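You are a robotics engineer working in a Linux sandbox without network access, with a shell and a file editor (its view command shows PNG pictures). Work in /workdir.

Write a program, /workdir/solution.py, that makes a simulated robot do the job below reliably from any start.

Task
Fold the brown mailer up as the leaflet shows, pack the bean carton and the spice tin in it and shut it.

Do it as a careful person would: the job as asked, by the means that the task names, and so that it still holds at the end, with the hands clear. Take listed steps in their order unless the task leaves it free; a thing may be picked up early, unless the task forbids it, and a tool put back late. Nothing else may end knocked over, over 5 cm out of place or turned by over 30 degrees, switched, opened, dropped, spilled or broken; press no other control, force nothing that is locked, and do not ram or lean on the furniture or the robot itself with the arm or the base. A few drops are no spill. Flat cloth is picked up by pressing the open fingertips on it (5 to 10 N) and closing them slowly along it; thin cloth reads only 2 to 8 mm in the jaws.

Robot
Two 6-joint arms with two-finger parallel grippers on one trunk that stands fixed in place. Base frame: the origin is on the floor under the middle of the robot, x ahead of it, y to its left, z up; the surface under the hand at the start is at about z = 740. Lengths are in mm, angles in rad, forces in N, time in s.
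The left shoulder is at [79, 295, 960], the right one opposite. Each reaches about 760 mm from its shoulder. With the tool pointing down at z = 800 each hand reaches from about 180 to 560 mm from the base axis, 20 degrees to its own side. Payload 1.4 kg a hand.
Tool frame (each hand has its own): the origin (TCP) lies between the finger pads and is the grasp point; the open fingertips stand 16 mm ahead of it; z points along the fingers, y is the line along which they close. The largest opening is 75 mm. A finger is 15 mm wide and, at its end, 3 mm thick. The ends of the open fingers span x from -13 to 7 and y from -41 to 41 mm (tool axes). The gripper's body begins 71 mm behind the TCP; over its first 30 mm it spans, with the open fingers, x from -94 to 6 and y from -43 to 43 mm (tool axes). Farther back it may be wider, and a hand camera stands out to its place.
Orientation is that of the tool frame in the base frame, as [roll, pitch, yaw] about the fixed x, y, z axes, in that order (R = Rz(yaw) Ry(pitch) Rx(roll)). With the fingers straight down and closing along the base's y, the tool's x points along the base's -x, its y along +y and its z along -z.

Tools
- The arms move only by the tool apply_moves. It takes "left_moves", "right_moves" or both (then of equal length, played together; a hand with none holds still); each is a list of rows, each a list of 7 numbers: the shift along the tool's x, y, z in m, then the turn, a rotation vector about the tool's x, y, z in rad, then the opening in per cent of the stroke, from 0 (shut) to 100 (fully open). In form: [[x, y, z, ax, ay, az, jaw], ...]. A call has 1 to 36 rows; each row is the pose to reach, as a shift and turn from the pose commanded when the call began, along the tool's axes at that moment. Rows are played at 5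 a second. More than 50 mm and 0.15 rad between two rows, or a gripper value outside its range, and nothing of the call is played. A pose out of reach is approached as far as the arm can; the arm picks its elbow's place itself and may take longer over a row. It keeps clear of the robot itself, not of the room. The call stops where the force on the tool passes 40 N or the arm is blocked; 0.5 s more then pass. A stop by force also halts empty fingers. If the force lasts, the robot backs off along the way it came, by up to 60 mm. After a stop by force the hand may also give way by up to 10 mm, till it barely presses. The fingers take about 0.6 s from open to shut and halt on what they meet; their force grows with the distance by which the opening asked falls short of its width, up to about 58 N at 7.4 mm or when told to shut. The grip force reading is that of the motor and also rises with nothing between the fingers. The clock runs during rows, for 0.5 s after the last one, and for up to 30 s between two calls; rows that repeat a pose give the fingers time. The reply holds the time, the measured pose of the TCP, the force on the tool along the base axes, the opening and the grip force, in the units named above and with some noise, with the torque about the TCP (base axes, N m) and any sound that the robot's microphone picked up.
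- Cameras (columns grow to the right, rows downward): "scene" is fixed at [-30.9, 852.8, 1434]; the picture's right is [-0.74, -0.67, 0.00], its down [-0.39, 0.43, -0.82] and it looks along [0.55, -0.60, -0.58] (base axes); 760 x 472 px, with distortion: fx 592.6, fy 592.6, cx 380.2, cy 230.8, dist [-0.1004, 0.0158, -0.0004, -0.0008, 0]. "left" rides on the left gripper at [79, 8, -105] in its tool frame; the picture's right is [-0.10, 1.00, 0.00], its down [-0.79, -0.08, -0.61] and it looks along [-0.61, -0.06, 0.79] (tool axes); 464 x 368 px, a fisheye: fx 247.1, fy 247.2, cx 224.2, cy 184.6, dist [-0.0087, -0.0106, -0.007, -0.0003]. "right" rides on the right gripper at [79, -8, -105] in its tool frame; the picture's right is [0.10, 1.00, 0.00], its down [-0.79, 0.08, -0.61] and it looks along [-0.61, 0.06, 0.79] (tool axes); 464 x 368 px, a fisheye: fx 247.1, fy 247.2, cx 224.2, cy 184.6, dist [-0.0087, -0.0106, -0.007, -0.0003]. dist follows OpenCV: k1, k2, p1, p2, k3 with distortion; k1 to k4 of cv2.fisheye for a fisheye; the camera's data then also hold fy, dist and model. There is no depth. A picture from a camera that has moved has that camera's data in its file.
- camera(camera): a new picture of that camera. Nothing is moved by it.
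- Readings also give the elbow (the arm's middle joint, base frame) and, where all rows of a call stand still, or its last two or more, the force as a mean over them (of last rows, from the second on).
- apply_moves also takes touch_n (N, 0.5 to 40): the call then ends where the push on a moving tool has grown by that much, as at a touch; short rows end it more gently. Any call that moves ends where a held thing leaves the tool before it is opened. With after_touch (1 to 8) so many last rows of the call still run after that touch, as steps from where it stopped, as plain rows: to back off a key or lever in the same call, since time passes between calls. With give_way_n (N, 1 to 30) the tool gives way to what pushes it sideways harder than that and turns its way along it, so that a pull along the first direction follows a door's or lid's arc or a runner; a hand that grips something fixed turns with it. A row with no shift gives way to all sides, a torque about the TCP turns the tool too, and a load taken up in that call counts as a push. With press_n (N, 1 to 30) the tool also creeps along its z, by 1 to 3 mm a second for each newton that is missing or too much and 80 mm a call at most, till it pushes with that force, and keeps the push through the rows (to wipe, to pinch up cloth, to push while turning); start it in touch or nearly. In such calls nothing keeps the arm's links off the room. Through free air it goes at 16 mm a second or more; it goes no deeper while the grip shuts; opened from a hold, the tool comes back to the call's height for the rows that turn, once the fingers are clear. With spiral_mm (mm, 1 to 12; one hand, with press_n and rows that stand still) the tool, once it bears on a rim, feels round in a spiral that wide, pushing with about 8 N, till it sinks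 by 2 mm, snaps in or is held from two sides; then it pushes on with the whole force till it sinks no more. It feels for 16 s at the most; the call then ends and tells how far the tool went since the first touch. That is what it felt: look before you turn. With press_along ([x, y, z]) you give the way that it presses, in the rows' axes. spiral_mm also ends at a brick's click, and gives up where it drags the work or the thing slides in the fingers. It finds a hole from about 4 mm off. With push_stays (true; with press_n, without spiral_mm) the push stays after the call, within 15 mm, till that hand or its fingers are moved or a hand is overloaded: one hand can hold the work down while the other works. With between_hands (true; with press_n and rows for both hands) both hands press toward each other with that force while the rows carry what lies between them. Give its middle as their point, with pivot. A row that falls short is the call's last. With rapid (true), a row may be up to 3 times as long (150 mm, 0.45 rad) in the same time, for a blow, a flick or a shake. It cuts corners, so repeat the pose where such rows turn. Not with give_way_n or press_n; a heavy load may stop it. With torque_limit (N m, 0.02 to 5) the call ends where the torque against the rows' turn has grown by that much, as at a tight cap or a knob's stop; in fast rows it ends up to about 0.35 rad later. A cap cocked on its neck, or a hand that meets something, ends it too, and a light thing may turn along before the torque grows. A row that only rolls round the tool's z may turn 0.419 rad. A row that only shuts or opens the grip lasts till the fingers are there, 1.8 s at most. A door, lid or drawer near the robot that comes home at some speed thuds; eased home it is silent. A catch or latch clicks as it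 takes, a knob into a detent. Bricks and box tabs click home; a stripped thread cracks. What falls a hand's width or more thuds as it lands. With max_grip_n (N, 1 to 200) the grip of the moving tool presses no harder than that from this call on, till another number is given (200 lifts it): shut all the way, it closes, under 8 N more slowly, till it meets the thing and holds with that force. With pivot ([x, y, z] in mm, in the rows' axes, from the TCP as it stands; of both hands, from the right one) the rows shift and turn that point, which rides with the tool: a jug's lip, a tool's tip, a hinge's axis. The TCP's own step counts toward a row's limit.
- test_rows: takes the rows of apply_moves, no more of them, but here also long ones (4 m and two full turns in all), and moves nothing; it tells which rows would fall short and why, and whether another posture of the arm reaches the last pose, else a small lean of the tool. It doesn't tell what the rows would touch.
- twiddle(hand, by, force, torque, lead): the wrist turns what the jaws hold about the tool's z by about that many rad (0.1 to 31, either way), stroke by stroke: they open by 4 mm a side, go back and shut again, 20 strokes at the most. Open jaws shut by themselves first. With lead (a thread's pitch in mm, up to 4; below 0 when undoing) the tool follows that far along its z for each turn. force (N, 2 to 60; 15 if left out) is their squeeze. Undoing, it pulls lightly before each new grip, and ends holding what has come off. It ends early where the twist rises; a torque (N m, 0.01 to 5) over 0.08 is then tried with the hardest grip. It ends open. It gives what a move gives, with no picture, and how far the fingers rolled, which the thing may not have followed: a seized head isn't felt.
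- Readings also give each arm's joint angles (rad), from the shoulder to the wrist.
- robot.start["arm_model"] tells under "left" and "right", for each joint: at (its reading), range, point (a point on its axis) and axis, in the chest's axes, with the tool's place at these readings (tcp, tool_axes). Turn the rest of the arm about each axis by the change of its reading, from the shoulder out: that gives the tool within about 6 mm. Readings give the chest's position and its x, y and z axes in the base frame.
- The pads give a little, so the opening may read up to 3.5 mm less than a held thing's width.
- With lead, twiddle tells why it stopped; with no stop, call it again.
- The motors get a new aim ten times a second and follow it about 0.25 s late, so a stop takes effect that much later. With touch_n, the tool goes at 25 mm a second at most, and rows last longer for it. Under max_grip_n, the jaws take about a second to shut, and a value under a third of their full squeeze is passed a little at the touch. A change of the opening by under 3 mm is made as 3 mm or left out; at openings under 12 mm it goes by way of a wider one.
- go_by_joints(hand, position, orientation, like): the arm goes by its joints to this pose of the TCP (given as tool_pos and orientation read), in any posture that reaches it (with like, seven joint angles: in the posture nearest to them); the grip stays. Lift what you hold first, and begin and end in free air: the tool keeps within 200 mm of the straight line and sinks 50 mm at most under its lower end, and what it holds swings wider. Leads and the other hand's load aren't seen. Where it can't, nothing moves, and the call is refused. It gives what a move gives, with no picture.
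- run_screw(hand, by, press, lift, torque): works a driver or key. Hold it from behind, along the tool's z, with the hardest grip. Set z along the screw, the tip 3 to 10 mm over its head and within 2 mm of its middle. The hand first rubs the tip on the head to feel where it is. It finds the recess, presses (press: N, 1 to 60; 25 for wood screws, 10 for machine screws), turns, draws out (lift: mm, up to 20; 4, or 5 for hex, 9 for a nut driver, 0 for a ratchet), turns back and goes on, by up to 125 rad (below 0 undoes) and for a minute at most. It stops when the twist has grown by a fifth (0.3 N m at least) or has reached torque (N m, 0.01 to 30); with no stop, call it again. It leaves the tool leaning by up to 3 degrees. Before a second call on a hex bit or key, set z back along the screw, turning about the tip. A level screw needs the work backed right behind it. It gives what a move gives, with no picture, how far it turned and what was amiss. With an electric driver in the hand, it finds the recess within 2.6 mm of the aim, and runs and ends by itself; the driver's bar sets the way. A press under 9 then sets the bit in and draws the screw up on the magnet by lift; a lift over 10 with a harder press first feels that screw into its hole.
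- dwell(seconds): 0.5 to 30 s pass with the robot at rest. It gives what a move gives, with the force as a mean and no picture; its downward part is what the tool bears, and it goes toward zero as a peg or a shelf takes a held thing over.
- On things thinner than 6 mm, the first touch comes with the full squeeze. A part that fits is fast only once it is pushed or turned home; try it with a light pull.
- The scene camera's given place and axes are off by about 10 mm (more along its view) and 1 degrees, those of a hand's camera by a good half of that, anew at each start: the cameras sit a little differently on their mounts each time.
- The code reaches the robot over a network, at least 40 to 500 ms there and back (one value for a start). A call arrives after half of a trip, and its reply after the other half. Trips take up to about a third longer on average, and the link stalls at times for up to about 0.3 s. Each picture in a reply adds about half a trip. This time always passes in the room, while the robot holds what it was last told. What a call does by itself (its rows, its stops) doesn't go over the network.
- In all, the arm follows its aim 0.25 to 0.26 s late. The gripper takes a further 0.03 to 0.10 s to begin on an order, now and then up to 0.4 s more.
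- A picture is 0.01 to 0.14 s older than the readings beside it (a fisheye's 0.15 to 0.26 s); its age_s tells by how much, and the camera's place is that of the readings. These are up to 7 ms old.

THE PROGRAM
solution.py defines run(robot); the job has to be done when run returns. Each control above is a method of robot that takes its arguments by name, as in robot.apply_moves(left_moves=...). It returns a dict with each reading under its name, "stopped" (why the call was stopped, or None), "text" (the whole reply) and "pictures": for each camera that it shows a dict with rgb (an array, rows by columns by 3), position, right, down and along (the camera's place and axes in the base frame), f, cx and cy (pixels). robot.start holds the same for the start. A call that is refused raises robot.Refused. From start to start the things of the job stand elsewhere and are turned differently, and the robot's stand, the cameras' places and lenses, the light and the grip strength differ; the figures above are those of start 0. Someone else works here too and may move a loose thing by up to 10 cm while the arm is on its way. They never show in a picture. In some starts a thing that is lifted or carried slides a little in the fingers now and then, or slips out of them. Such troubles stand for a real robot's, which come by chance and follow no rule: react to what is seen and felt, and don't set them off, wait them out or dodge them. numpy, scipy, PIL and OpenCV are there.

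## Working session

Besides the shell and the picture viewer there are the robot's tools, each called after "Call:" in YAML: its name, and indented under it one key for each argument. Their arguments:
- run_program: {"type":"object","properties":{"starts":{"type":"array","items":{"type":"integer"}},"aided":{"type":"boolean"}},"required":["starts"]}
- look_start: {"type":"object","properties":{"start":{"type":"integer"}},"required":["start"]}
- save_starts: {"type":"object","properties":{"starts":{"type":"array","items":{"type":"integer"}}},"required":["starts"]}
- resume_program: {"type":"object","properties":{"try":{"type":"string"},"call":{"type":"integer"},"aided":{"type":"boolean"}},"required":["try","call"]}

Start 0 reads:
t: 0.0
left_tool_pos: [331.3, 219.3, 952.8]
left_orientation: [3.136, 0.011, 3.131]
left_wrist_force: [0.8, 0.8, -0.1]
left_torque: [-0.02, 0.01, 0.02]
left_finger_gap: 74.9
left_grip_force: 0.1
left_joint angles: [0.257, 0.202, 0.0, 1.71, 1.222, 1.578, 0.246]
left_elbow: [130.2, 280.9, 1219.1]
right_tool_pos: [324.3, -81.9, 952.9]
right_orientation: [3.132, 0.004, -3.131]
right_wrist_force: [-1.0, -1.6, -0.2]
right_torque: [-0.02, 0.01, 0.01]
right_finger_gap: 74.9
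right_grip_force: 0.0
right_joint angles: [0.614, 0.403, 0.0, 1.443, 1.285, 1.564, 0.604]
right_elbow: [161.0, -228.9, 1202.9]
chest position: [-0.0, -0.1, 960.0]
chest axes: [[1.0, 0.0, 0.0], [0.0, 1.0, 0.0], [0.0, 0.0, 1.0]]
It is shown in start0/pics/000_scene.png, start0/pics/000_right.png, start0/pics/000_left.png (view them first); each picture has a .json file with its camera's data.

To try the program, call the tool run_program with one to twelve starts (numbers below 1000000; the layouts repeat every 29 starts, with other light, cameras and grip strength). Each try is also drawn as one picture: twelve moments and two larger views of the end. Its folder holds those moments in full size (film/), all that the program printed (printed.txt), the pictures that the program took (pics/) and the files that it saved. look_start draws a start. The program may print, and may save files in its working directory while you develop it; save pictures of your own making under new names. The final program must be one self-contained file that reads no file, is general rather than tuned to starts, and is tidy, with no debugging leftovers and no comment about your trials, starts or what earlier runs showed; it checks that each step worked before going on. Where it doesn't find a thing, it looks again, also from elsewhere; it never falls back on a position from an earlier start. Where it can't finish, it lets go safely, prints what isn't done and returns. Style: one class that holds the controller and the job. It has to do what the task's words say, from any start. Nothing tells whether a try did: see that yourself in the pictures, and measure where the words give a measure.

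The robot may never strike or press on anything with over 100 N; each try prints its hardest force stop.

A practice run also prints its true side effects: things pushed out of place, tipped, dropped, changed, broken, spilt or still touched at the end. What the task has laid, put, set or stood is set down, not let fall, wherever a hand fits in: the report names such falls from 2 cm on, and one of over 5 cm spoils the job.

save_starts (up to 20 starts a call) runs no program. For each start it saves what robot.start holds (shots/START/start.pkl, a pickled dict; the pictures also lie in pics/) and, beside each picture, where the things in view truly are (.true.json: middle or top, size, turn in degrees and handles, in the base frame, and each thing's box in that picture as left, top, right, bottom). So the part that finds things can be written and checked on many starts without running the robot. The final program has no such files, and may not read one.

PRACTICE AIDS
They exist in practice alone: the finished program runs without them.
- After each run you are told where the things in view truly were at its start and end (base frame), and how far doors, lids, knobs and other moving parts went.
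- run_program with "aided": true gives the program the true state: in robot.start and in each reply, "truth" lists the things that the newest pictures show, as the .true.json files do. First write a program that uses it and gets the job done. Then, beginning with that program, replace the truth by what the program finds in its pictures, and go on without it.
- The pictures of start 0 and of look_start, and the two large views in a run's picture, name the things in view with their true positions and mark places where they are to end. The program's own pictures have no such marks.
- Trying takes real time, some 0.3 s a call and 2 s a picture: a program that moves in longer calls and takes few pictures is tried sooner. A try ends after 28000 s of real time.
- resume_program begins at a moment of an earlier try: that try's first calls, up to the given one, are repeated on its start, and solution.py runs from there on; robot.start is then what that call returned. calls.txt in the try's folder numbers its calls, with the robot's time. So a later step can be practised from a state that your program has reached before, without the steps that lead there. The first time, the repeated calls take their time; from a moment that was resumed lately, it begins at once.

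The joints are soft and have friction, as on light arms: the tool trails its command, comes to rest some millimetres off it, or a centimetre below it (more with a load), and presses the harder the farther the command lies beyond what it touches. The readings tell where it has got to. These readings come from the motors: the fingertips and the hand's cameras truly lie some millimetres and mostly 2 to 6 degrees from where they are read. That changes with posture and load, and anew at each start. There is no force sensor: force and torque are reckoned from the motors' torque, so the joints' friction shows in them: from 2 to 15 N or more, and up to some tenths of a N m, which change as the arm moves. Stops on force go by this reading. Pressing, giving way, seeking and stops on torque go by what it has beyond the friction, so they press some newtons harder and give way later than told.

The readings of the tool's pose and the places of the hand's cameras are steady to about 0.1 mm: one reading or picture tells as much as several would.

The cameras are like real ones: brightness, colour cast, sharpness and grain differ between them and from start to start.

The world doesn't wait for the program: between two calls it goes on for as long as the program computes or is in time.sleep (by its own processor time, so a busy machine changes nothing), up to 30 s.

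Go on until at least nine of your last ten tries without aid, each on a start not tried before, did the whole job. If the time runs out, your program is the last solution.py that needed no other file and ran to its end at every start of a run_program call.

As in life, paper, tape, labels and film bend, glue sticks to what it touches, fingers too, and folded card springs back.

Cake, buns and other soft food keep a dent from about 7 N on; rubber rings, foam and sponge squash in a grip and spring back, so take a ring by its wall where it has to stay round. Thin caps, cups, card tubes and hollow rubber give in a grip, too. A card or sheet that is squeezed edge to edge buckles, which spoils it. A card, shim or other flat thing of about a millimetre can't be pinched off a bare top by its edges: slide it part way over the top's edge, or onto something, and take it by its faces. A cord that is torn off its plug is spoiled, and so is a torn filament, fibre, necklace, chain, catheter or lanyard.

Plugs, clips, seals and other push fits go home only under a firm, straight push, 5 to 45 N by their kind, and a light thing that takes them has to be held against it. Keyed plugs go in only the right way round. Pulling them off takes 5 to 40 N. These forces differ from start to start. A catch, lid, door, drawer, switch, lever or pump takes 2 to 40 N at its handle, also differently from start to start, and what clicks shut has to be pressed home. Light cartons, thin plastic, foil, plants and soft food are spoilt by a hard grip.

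```bash
cd /workdir; ls -laR . | head -50; for f in start0/pics/*.json; do echo $f; cat $f; echo; done; nproc; free -g; python3 -c "import cv2, scipy, numpy; print(cv2.__version__, scipy.__version__, numpy.__version__)"; pip list 2>/dev/null
```

```text
.:
total 16
drwxr-xr-x  4 agent agent 4096 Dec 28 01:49 .
drwxr-xr-x 22 root  root  4096 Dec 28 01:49 ..
drwxr-xr-x  2 agent agent 4096 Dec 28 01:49 pics
drwxr-xr-x  3 agent agent 4096 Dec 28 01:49 start0

./pics:
total 8
drwxr-xr-x 2 agent agent 4096 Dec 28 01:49 .
drwxr-xr-x 4 agent agent 4096 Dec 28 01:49 ..

./start0:
total 12
drwxr-xr-x 3 agent agent 4096 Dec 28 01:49 .
drwxr-xr-x 4 agent agent 4096 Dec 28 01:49 ..
drwxr-xr-x 2 agent agent 4096 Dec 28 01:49 pics

./start0/pics:
total 1012
drwxr-xr-x 2 agent agent   4096 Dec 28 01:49 .
drwxr-xr-x 3 agent agent   4096 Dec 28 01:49 ..
-rw-r--r-- 1 agent agent    275 Jan  1  1970 000_left.json
-rw-r--r-- 1 agent agent 265092 Jan  1  1970 000_left.png
-rw-r--r-- 1 agent agent    274 Jan  1  1970 000_right.json
-rw-r--r-- 1 agent agent 244308 Jan  1  1970 000_right.png
-rw-r--r-- 1 agent agent    276 Jan  1  1970 000_scene.json
-rw-r--r-- 1 agent agent 502547 Jan  1  1970 000_scene.png
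start0/pics/000_left.json
{"position": [251.3, 227.4, 1057.0], "right": [0.1076, 0.9942, 0.0066], "down": [0.7802, -0.0886, 0.6191], "along": [0.6161, -0.0616, -0.7853], "f": 247.1, "cx": 224.2, "cy": 184.6, "fy": 247.2, "dist": [-0.0087, -0.0106, -0.007, -0.0003], "model": "fisheye", "age_s": 0.251}
start0/pics/000_right.json
{"position": [244.9, -92.0, 1057.5], "right": [-0.1081, 0.9941, 0.0099], "down": [0.7843, 0.0792, 0.6153], "along": [0.6108, 0.0743, -0.7883], "f": 247.1, "cx": 224.2, "cy": 184.6, "fy": 247.2, "dist": [-0.0087, -0.0106, -0.007, -0.0003], "model": "fisheye", "age_s": 0.228}
start0/pics/000_scene.json
{"position": [-30.9, 852.8, 1434.0], "right": [-0.7414, -0.6711, 0.0], "down": [-0.3884, 0.429, -0.8156], "along": [0.5473, -0.6046, -0.5787], "f": 592.6, "cx": 380.2, "cy": 230.8, "fy": 592.6, "dist": [-0.1004, 0.0158, -0.0004, -0.0008, 0], "model": "radial", "age_s": 0.027}
2
               total        used        free      shared  buff/cache   available
Mem:               3           0           3           0           0           3
Swap:              0           0           0
4.12.0 1.16.1 2.3.5
```

View /workdir/start0/pics/000_scene.png

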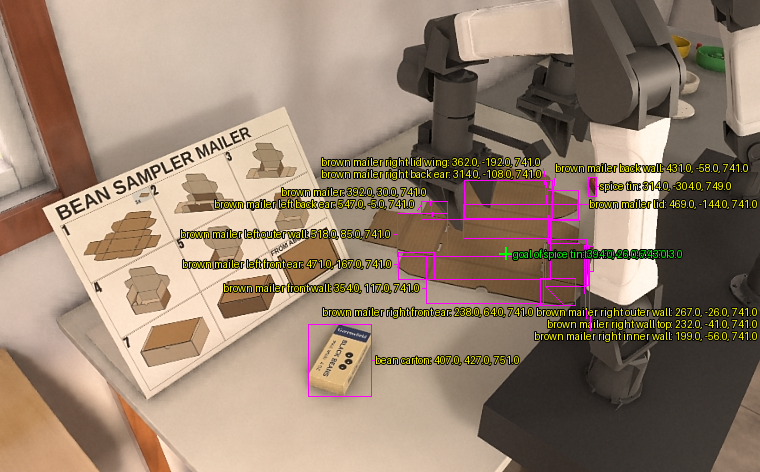

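View /workdir/start0/pics/000_left.png

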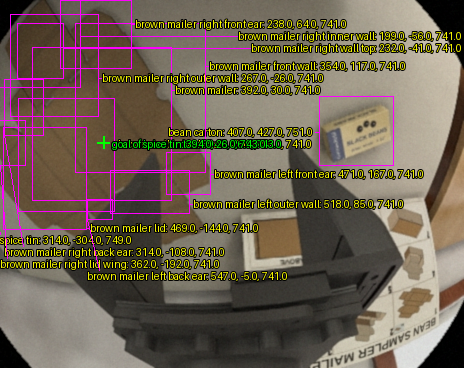

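View /workdir/start0/pics/000_right.png

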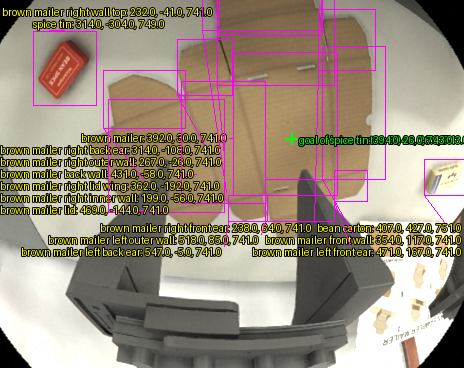

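Call:
save_starts:
  starts: [0,1,2,3,4,5,6,7,8,9,10,11,12,13,14,15,16,17,18,19]

```text
shots/0: start.pkl, pics/000_scene.true.json, pics/000_right.true.json, pics/000_left.true.json
shots/1: start.pkl, pics/000_scene.true.json, pics/000_right.true.json, pics/000_left.true.json
shots/2: start.pkl, pics/000_scene.true.json, pics/000_right.true.json, pics/000_left.true.json
shots/3: start.pkl, pics/000_scene.true.json, pics/000_right.true.json, pics/000_left.true.json
shots/4: start.pkl, pics/000_scene.true.json, pics/000_right.true.json, pics/000_left.true.json
shots/5: start.pkl, pics/000_scene.true.json, pics/000_right.true.json, pics/000_left.true.json
shots/6: start.pkl, pics/000_scene.true.json, pics/000_right.true.json, pics/000_left.true.json
shots/7: start.pkl, pics/000_scene.true.json, pics/000_right.true.json, pics/000_left.true.json
shots/8: start.pkl, pics/000_scene.true.json, pics/000_right.true.json, pics/000_left.true.json
shots/9: start.pkl, pics/000_scene.true.json, pics/000_right.true.json, pics/000_left.true.json
shots/10: start.pkl, pics/000_scene.true.json, pics/000_right.true.json, pics/000_left.true.json
shots/11: start.pkl, pics/000_scene.true.json, pics/000_right.true.json, pics/000_left.true.json
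shots/12: start.pkl, pics/000_scene.true.json, pics/000_right.true.json, pics/000_left.true.json
shots/13: start.pkl, pics/000_scene.true.json, pics/000_right.true.json, pics/000_left.true.json
shots/14: start.pkl, pics/000_scene.true.json, pics/000_right.true.json, pics/000_left.true.json
shots/15: start.pkl, pics/000_scene.true.json, pics/000_right.true.json, pics/000_left.true.json
shots/16: start.pkl, pics/000_scene.true.json, pics/000_right.true.json, pics/000_left.true.json
shots/17: start.pkl, pics/000_scene.true.json, pics/000_right.true.json, pics/000_left.true.json
shots/18: start.pkl, pics/000_scene.true.json, pics/000_right.true.json, pics/000_left.true.json
shots/19: start.pkl, pics/000_scene.true.json, pics/000_right.true.json, pics/000_left.true.json
```

Call:
save_starts:
  starts: [20,21,22,23,24,25,26,27,28]

```text
shots/20: start.pkl, pics/000_scene.true.json, pics/000_right.true.json, pics/000_left.true.json
shots/21: start.pkl, pics/000_scene.true.json, pics/000_right.true.json, pics/000_left.true.json
shots/22: start.pkl, pics/000_scene.true.json, pics/000_right.true.json, pics/000_left.true.json
shots/23: start.pkl, pics/000_scene.true.json, pics/000_right.true.json, pics/000_left.true.json
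shots/24: start.pkl, pics/000_scene.true.json, pics/000_right.true.json, pics/000_left.true.json
shots/25: start.pkl, pics/000_scene.true.json, pics/000_right.true.json, pics/000_left.true.json
shots/26: start.pkl, pics/000_scene.true.json, pics/000_right.true.json, pics/000_left.true.json
shots/27: start.pkl, pics/000_scene.true.json, pics/000_right.true.json, pics/000_left.true.json
shots/28: start.pkl, pics/000_scene.true.json, pics/000_right.true.json, pics/000_left.true.json
```

```bash
cd /workdir; ls -R shots/0; cat shots/0/pics/000_scene.true.json; echo; python3 -c "
import pickle
d=pickle.load(open('shots/0/start.pkl','rb'))
for k,v in d.items():
    if k=='pictures':
        for c,p in v.items(): print(c,{a:(b if a!='rgb' else b.shape) for a,b in p.items()})
    else: print(k,':',v)
"
```

```text
shots/0:
pics
start.pkl

shots/0/pics:
000_left.json
000_left.png
000_left.true.json
000_right.json
000_right.png
000_right.true.json
000_scene.json
000_scene.png
000_scene.true.json
{"time_s": 0.0, "things": [{"name": "brown mailer", "centre": [392.0, 30.0, 741.0], "size": [206.0, 123.0, 3.0], "yaw": -156.0, "tilt": 0, "foot_top_z": [740.0, 743.0], "box": [433, 219, 550, 279]}, {"name": "bean carton", "centre": [407.0, 427.0, 751.0], "size": [110.0, 55.0, 23.0], "yaw": 111.0, "tilt": 0, "foot_top_z": [740.0, 763.0], "box": [308, 324, 371, 396]}, {"name": "brown mailer inside", "top": [394.0, 26.0, 743.0], "size": [162.0, 96.0], "yaw": -156.0}, {"name": "spice tin", "centre": [314.0, -304.0, 749.0], "size": [76.0, 50.0, 18.0], "yaw": -46.0, "tilt": 0, "foot_top_z": [740.0, 758.0], "box": [588, 177, 596, 196]}, {"name": "brown mailer right back ear", "centre": [314.0, -108.0, 741.0], "handles": [[292.0, -113.0, 741.0]], "moves": "turns", "axis": [-0.41, 0.91, 0.0], "pivot":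 [340.0, -99.0, 741.0], "now": 0.0, "shut_open": [90.0, 0.0], "box": [548, 220, 579, 243]}, {"name": "brown mailer right outer wall", "centre": [267.0, -26.0, 741.0], "moves": "turns", "axis": [-0.41, 0.91, 0.0], "pivot": [298.0, -12.0, 741.0], "now": 0.0, "shut_open": [90.0, 0.0], "box": [545, 239, 586, 286]}, {"name": "brown mailer right wall top", "centre": [232.0, -41.0, 741.0], "moves": "turns", "axis": [-0.41, 0.91, 0.0], "pivot": [236.0, -40.0, 741.0], "now": 0.0, "shut_open": [90.0, 0.0], "box": [584, 245, 589, 285]}, {"name": "brown mailer front wall", "centre": [354.0, 117.0, 741.0], "moves": "turns", "axis": [0.91, 0.41, 0.0], "pivot": [367.0, 86.0, 741.0], "now": 0.0, "shut_open": [90.0, 0.0], "box": [426, 256, 543, 303]}, {"name": "brown mailer back wall", "centre": [431.0, -58.0, 741.0], "moves": "turns", "axis": [-0.91, -0.41, 0.0], "pivot": [417.0, -27.0, 741.0], "now": -0.0, "shut_open": [90.0, 0.0], "box": [463, 204, 551, 238]}, {"name": "brown mailer right lid wing", "centre": [362.0, -192.0, 741.0], "handles": [[344.0, -213.0, 741.0]], "moves": "turns", "axis": [-0.41, 0.91, 0.0], "pivot": [384.0, -179.0, 741.0], "now": 0.0, "shut_open": [90.0, 0.0], "box": [547, 190, 578, 219]}, {"name": "brown mailer right inner wall", "centre": [199.0, -56.0, 741.0], "handles": [[175.0, -67.0, 741.0]], "moves": "turns", "axis": [-0.41, 0.91, 0.0], "pivot": [229.0, -43.0, 741.0], "now": 0.0, "shut_open": [90.0, 0.0], "box": [588, 246, 593, 271]}, {"name": "brown mailer left front ear", "centre": [471.0, 167.0, 741.0], "handles": [[492.0, 173.0, 741.0]], "moves": "turns", "axis": [0.41, -0.91, 0.0], "pivot": [445.0, 158.0, 741.0], "now": -0.0, "shut_open": [90.0, 0.0], "box": [398, 252, 434, 279]}, {"name": "brown mailer lid", "centre": [469.0, -144.0, 741.0], "moves":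 "turns", "axis": [-0.91, -0.41, 0.0], "pivot": [445.0, -89.0, 741.0], "now": -0.0, "shut_open": [90.0, 0.0], "box": [464, 180, 552, 218]}, {"name": "brown mailer right front ear", "centre": [238.0, 64.0, 741.0], "handles": [[219.0, 52.0, 741.0]], "moves": "turns", "axis": [-0.41, 0.91, 0.0], "pivot": [262.0, 77.0, 741.0], "now": -0.0, "shut_open": [90.0, 0.0], "box": [540, 278, 575, 305]}, {"name": "brown mailer left outer wall", "centre": [518.0, 85.0, 741.0], "moves": "turns", "axis": [0.41, -0.91, 0.0], "pivot": [487.0, 71.0, 741.0], "now": 0.0, "shut_open": [90.0, 0.0], "box": [397, 213, 447, 256]}, {"name": "brown mailer left back ear", "centre": [547.0, -5.0, 741.0], "handles": [[565.0, 8.0, 741.0]], "moves": "turns", "axis": [0.41, -0.91, 0.0], "pivot": [523.0, -18.0, 741.0], "now": 0.0, "shut_open": [90.0, 0.0], "box": [421, 201, 447, 219]}]}
stopped : None
text : t: 0.0
left_tool_pos: [331.3, 219.3, 952.8]
left_orientation: [3.136, 0.011, 3.131]
left_wrist_force: [0.8, 0.8, -0.1]
left_torque: [-0.02, 0.01, 0.02]
left_finger_gap: 74.9
left_grip_force: 0.1
left_joint angles: [0.257, 0.202, 0.0, 1.71, 1.222, 1.578, 0.246]
left_elbow: [130.2, 280.9, 1219.1]
right_tool_pos: [324.3, -81.9, 952.9]
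right_orientation: [3.132, 0.004, -3.131]
right_wrist_force: [-1.0, -1.6, -0.2]
right_torque: [-0.02, 0.01, 0.01]
right_finger_gap: 74.9
right_grip_force: 0.0
right_joint angles: [0.614, 0.403, 0.0, 1.443, 1.285, 1.564, 0.604]
right_elbow: [161.0, -228.9, 1202.9]
chest position: [-0.0, -0.1, 960.0]
chest axes: [[1.0, 0.0, 0.0], [0.0, 1.0, 0.0], [0.0, 0.0, 1.0]]
t : 0.0
left_tool_pos : [331.3, 219.3, 952.8]
left_orientation : [3.136, 0.011, 3.131]
left_wrist_force : [0.8, 0.8, -0.1]
left_torque : [-0.02, 0.01, 0.02]
left_finger_gap : 74.9
left_grip_force : 0.1
left_joint angles : [0.257, 0.202, 0.0, 1.71, 1.222, 1.578, 0.246]
left_elbow : [130.2, 280.9, 1219.1]
right_tool_pos : [324.3, -81.9, 952.9]
right_orientation : [3.132, 0.004, -3.131]
right_wrist_force : [-1.0, -1.6, -0.2]
right_torque : [-0.02, 0.01, 0.01]
right_finger_gap : 74.9
right_grip_force : 0.0
right_joint angles : [0.614, 0.403, 0.0, 1.443, 1.285, 1.564, 0.604]
right_elbow : [161.0, -228.9, 1202.9]
chest position : [-0.0, -0.1, 960.0]
chest axes : [[1.0, 0.0, 0.0], [0.0, 1.0, 0.0], [0.0, 0.0, 1.0]]
scene {'position': array([ -30.9,  852.8, 1434. ]), 'right': array([-0.7414, -0.6711,  0.    ]), 'down': array([-0.3884,  0.429 , -0.8156]), 'along': array([ 0.5473, -0.6046, -0.5787]), 'f': 592.6, 'cx': 380.2, 'cy': 230.8, 'fy': 592.6, 'dist': array([-0.1004,  0.0158, -0.0004, -0.0008,  0.    ]), 'model': 'radial', 'age_s': 0.027, 'rgb': (472, 760, 3)}
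right {'position': array([ 244.9,  -92. , 1057.5]), 'right': array([-0.1081,  0.9941,  0.0099]), 'down': array([0.7843, 0.0792, 0.6153]), 'along': array([ 0.6108,  0.0743, -0.7883]), 'f': 247.1, 'cx': 224.2, 'cy': 184.6, 'fy': 247.2, 'dist': array([-0.0087, -0.0106, -0.007 , -0.0003]), 'model': 'fisheye', 'age_s': 0.228, 'rgb': (368, 464, 3)}
left {'position': array([ 251.3,  227.4, 1057. ]), 'right': array([0.1076, 0.9942, 0.0066]), 'down': array([ 0.7802, -0.0886,  0.6191]), 'along': array([ 0.6161, -0.0616, -0.7853]), 'f': 247.1, 'cx': 224.2, 'cy': 184.6, 'fy': 247.2, 'dist': array([-0.0087, -0.0106, -0.007 , -0.0003]), 'model': 'fisheye', 'age_s': 0.251, 'rgb': (368, 464, 3)}
arm_model : {'left': {'at': [0.25656, 0.20159, 0.0, 1.7099, 1.22156, 1.57848, 0.24574], 'range': [[-2.58309, 3.01942], [-1.53589, 2.05949], [0.0, 0.0], [0.03491, 3.05433], [-1.53589, 1.53589], [0.03491, 3.10669], [-2.05949, 2.05949]], 'point': [[60.0, 300.0, -40.9], [79.3, 294.9, 0.0], [79.3, 294.9, 0.0], [130.5, 281.5, 258.7], [373.2, 217.8, 233.3], [412.0, 207.6, 159.6], [374.2, 217.8, 124.0]], 'axis': [[0.0, 0.0, -1.0], [0.2538, 0.9673, 0.0], [0.0, 0.0, 0.0], [0.2538, 0.9673, 0.0], [0.2538, 0.9673, 0.0], [0.9672, -0.2538, 0.0084], [-0.01, -0.0053, 0.9999]], 'slides': [False, False, False, False, False, False, False], 'tcp': [331.5, 219.0, -7.4], 'tool_axes': [[-0.9999, 0.0109, -0.01], [0.0108, 0.9999, 0.0054], [0.01, 0.0053, -0.9999]]}, 'right': {'at': [0.61401, 0.40369, 0.0, 1.44409, 1.28526, 1.56416, 0.60423], 'range': [[-2.58309, 3.01942], [-1.53589, 2.05949], [0.0, 0.0], [0.03491, 3.05433], [-1.53589, 1.53589], [0.03491, 3.10669], [-2.05949, 2.05949]], 'point': [[60.0, -300.0, -40.9], [76.3, -288.5, 0.0], [76.3, -288.5, 0.0], [161.1, -228.7, 242.8], [367.1, -83.5, 233.5], [400.0, -60.4, 159.9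], [367.8, -82.8, 124.2]], 'axis': [[0.0, 0.0, 1.0], [-0.5761, 0.8174, 0.0], [0.0, 0.0, 0.0], [-0.5761, 0.8174, 0.0], [-0.5761, 0.8174, 0.0], [-0.8173, -0.5761, -0.0086], [0.0032, 0.0104, -0.9999]], 'slides': [False, False, False, False, False, False, False], 'tcp': [324.2, -81.9, -6.9], 'tool_axes': [[-0.9999, -0.0098, -0.0033], [-0.0098, 0.9999, 0.0103], [0.0032, 0.0104, -0.9999]]}}
```

```bash
cd /workdir; mkdir -p tmp; python3 -c "
import cv2, numpy as np
im=cv2.imread('shots/0/pics/000_scene.png')
cv2.imwrite('tmp/a.png',cv2.resize(im[90:410,30:370],None,fx=4,fy=4,interpolation=cv2.INTER_CUBIC))
im=cv2.imread('shots/0/pics/000_right.png')
cv2.imwrite('tmp/b.png',cv2.resize(im,None,fx=3,fy=3,interpolation=cv2.INTER_CUBIC))
im=cv2.imread('shots/0/pics/000_left.png')
cv2.imwrite('tmp/c.png',cv2.resize(im,None,fx=3,fy=3,interpolation=cv2.INTER_CUBIC))
"
python3 - <<'E'
import json
for s in range(29):
    T={}
    for c in ['scene','left','right']:
        for t in json.load(open(f'/workdir/shots/{s}/pics/000_{c}.true.json'))['things']: T[t['name']]=t
    print(s,[(n,T[n].get('centre'),T[n].get('size'),T[n].get('yaw')) for n in T if not n.startswith('brown mailer ') ])
E
```

```text
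0 [('brown mailer', [392.0, 30.0, 741.0], [206.0, 123.0, 3.0], -156.0), ('bean carton', [407.0, 427.0, 751.0], [110.0, 55.0, 23.0], 111.0), ('spice tin', [314.0, -304.0, 749.0], [76.0, 50.0, 18.0], -46.0)]
1 [('brown mailer', [500.0, -110.0, 741.0], [206.0, 123.0, 3.0], 6.0), ('bean carton', [385.0, 253.0, 751.0], [110.0, 55.0, 23.0], -91.0), ('spice tin', [363.0, -505.0, 749.0], [76.0, 50.0, 18.0], -159.0)]
2 [('brown mailer', [457.0, -102.0, 741.0], [206.0, 123.0, 3.0], -133.0), ('bean carton', [328.0, 281.0, 751.0], [110.0, 55.0, 23.0], -33.0), ('spice tin', [373.0, -355.0, 749.0], [76.0, 50.0, 18.0], 41.0)]
3 [('brown mailer', [452.0, -4.0, 741.0], [206.0, 123.0, 3.0], -64.0), ('bean carton', [418.0, 373.0, 751.0], [110.0, 55.0, 23.0], 166.0), ('spice tin', [515.0, -398.0, 749.0], [76.0, 50.0, 18.0], -27.0)]
4 [('brown mailer', [310.0, -58.0, 741.0], [206.0, 123.0, 3.0], -135.0), ('bean carton', [241.0, 250.0, 751.0], [110.0, 55.0, 23.0], -81.0), ('spice tin', [321.0, -505.0, 749.0], [76.0, 50.0, 18.0], 67.0)]
5 [('brown mailer', [339.0, -140.0, 741.0], [206.0, 123.0, 3.0], -113.0), ('bean carton', [251.0, 302.0, 751.0], [110.0, 55.0, 23.0], 144.0), ('spice tin', [360.0, -519.0, 749.0], [76.0, 50.0, 18.0], -138.0), ('leaflet', [658.0, 260.0, 873.0], [420.0, 193.0, 265.0], -89.0)]
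6 [('brown mailer', [379.0, -6.0, 741.0], [206.0, 123.0, 3.0], -115.0), ('bean carton', [376.0, 330.0, 751.0], [110.0, 55.0, 23.0], 113.0), ('spice tin', [373.0, -347.0, 749.0], [76.0, 50.0, 18.0], -134.0)]
7 [('brown mailer', [434.0, -118.0, 741.0], [206.0, 123.0, 3.0], 38.0), ('bean carton', [415.0, 255.0, 751.0], [110.0, 55.0, 23.0], -23.0), ('spice tin', [481.0, -424.0, 749.0], [76.0, 50.0, 18.0], 86.0)]
8 [('brown mailer', [312.0, -36.0, 741.0], [206.0, 123.0, 3.0], -122.0), ('bean carton', [300.0, 313.0, 751.0], [110.0, 55.0, 23.0], 116.0), ('spice tin', [247.0, -379.0, 749.0], [76.0, 50.0, 18.0], -42.0)]
9 [('brown mailer', [408.0, -14.0, 741.0], [206.0, 123.0, 3.0], -131.0), ('bean carton', [278.0, 271.0, 751.0], [110.0, 55.0, 23.0], -124.0), ('spice tin', [318.0, -381.0, 749.0], [76.0, 50.0, 18.0], -120.0)]
10 [('brown mailer', [448.0, -29.0, 741.0], [206.0, 123.0, 3.0], -91.0), ('bean carton', [463.0, 359.0, 751.0], [110.0, 55.0, 23.0], 25.0), ('spice tin', [606.0, -336.0, 749.0], [76.0, 50.0, 18.0], -38.0)]
11 [('brown mailer', [444.0, -24.0, 741.0], [206.0, 123.0, 3.0], -114.0), ('bean carton', [392.0, 382.0, 751.0], [110.0, 55.0, 23.0], -158.0), ('spice tin', [427.0, -406.0, 749.0], [76.0, 50.0, 18.0], 76.0)]
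12 [('brown mailer', [376.0, -12.0, 741.0], [206.0, 123.0, 3.0], -94.0), ('bean carton', [499.0, 350.0, 751.0], [110.0, 55.0, 23.0], -21.0), ('spice tin', [559.0, -252.0, 749.0], [76.0, 50.0, 18.0], -167.0)]
13 [('brown mailer', [454.0, -59.0, 741.0], [206.0, 123.0, 3.0], 146.0), ('bean carton', [461.0, 280.0, 751.0], [110.0, 55.0, 23.0], 44.0), ('spice tin', [470.0, -418.0, 749.0], [76.0, 50.0, 18.0], -92.0)]
14 [('brown mailer', [397.0, 64.0, 741.0], [206.0, 123.0, 3.0], -98.0), ('bean carton', [527.0, 349.0, 751.0], [110.0, 55.0, 23.0], 158.0), ('spice tin', [325.0, -392.0, 749.0], [76.0, 50.0, 18.0], -168.0)]
15 [('brown mailer', [433.0, -171.0, 741.0], [206.0, 123.0, 3.0], -79.0), ('bean carton', [387.0, 136.0, 751.0], [110.0, 55.0, 23.0], 78.0), ('spice tin', [257.0, -449.0, 749.0], [76.0, 50.0, 18.0], 115.0)]
16 [('brown mailer', [414.0, 1.0, 741.0], [206.0, 123.0, 3.0], 154.0), ('bean carton', [580.0, 313.0, 751.0], [110.0, 55.0, 23.0], -134.0), ('spice tin', [401.0, -489.0, 749.0], [76.0, 50.0, 18.0], 80.0)]
17 [('brown mailer', [471.0, -203.0, 741.0], [206.0, 123.0, 3.0], -112.0), ('bean carton', [567.0, 212.0, 751.0], [110.0, 55.0, 23.0], -148.0), ('spice tin', [514.0, -451.0, 749.0], [76.0, 50.0, 18.0], 66.0)]
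18 [('brown mailer', [374.0, 34.0, 741.0], [206.0, 123.0, 3.0], -62.0), ('bean carton', [528.0, 326.0, 751.0], [110.0, 55.0, 23.0], 5.0), ('spice tin', [381.0, -238.0, 749.0], [76.0, 50.0, 18.0], 91.0)]
19 [('brown mailer', [393.0, -105.0, 741.0], [206.0, 123.0, 3.0], -118.0), ('bean carton', [343.0, 267.0, 751.0], [110.0, 55.0, 23.0], 53.0), ('spice tin', [424.0, -406.0, 749.0], [76.0, 50.0, 18.0], 105.0)]
20 [('brown mailer', [465.0, -16.0, 741.0], [206.0, 123.0, 3.0], -25.0), ('bean carton', [475.0, 370.0, 751.0], [110.0, 55.0, 23.0], -39.0), ('spice tin', [486.0, -364.0, 749.0], [76.0, 50.0, 18.0], -173.0)]
21 [('brown mailer', [308.0, -117.0, 741.0], [206.0, 123.0, 3.0], -77.0), ('bean carton', [401.0, 372.0, 751.0], [110.0, 55.0, 23.0], 126.0), ('spice tin', [344.0, -510.0, 749.0], [76.0, 50.0, 18.0], 125.0), ('leaflet', [660.0, 287.0, 873.0], [420.0, 193.0, 265.0], -72.0)]
22 [('brown mailer', [417.0, -1.0, 741.0], [206.0, 123.0, 3.0], -166.0), ('bean carton', [450.0, 395.0, 751.0], [110.0, 55.0, 23.0], -178.0), ('spice tin', [286.0, -352.0, 749.0], [76.0, 50.0, 18.0], 18.0)]
23 [('brown mailer', [366.0, -16.0, 741.0], [206.0, 123.0, 3.0], -141.0), ('bean carton', [372.0, 425.0, 751.0], [110.0, 55.0, 23.0], 151.0), ('spice tin', [383.0, -421.0, 749.0], [76.0, 50.0, 18.0], -23.0), ('sprouter lid', [415.0, -917.0, 759.0], [146.0, 146.0, 38.0], -90.0)]
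24 [('brown mailer', [532.0, 112.0, 741.0], [206.0, 123.0, 3.0], 139.0), ('bean carton', [433.0, 423.0, 751.0], [110.0, 55.0, 23.0], -39.0), ('spice tin', [399.0, -410.0, 749.0], [76.0, 50.0, 18.0], -153.0)]
25 [('brown mailer', [356.0, 80.0, 741.0], [206.0, 123.0, 3.0], -140.0), ('bean carton', [345.0, 402.0, 751.0], [110.0, 55.0, 23.0], 31.0), ('spice tin', [414.0, -348.0, 749.0], [76.0, 50.0, 18.0], -31.0), ('leaflet', [698.0, 374.0, 873.0], [420.0, 193.0, 265.0], -86.0)]
26 [('brown mailer', [472.0, -80.0, 741.0], [206.0, 123.0, 3.0], 155.0), ('bean carton', [317.0, 304.0, 751.0], [110.0, 55.0, 23.0], 119.0), ('spice tin', [491.0, -475.0, 749.0], [76.0, 50.0, 18.0], 124.0)]
27 [('brown mailer', [463.0, -164.0, 741.0], [206.0, 123.0, 3.0], -89.0), ('bean carton', [398.0, 180.0, 751.0], [110.0, 55.0, 23.0], -100.0), ('spice tin', [522.0, -487.0, 749.0], [76.0, 50.0, 18.0], -94.0)]
28 [('brown mailer', [435.0, -87.0, 741.0], [206.0, 123.0, 3.0], -105.0), ('bean carton', [489.0, 320.0, 751.0], [110.0, 55.0, 23.0], -53.0), ('spice tin', [554.0, -488.0, 749.0], [76.0, 50.0, 18.0], 128.0)]
```

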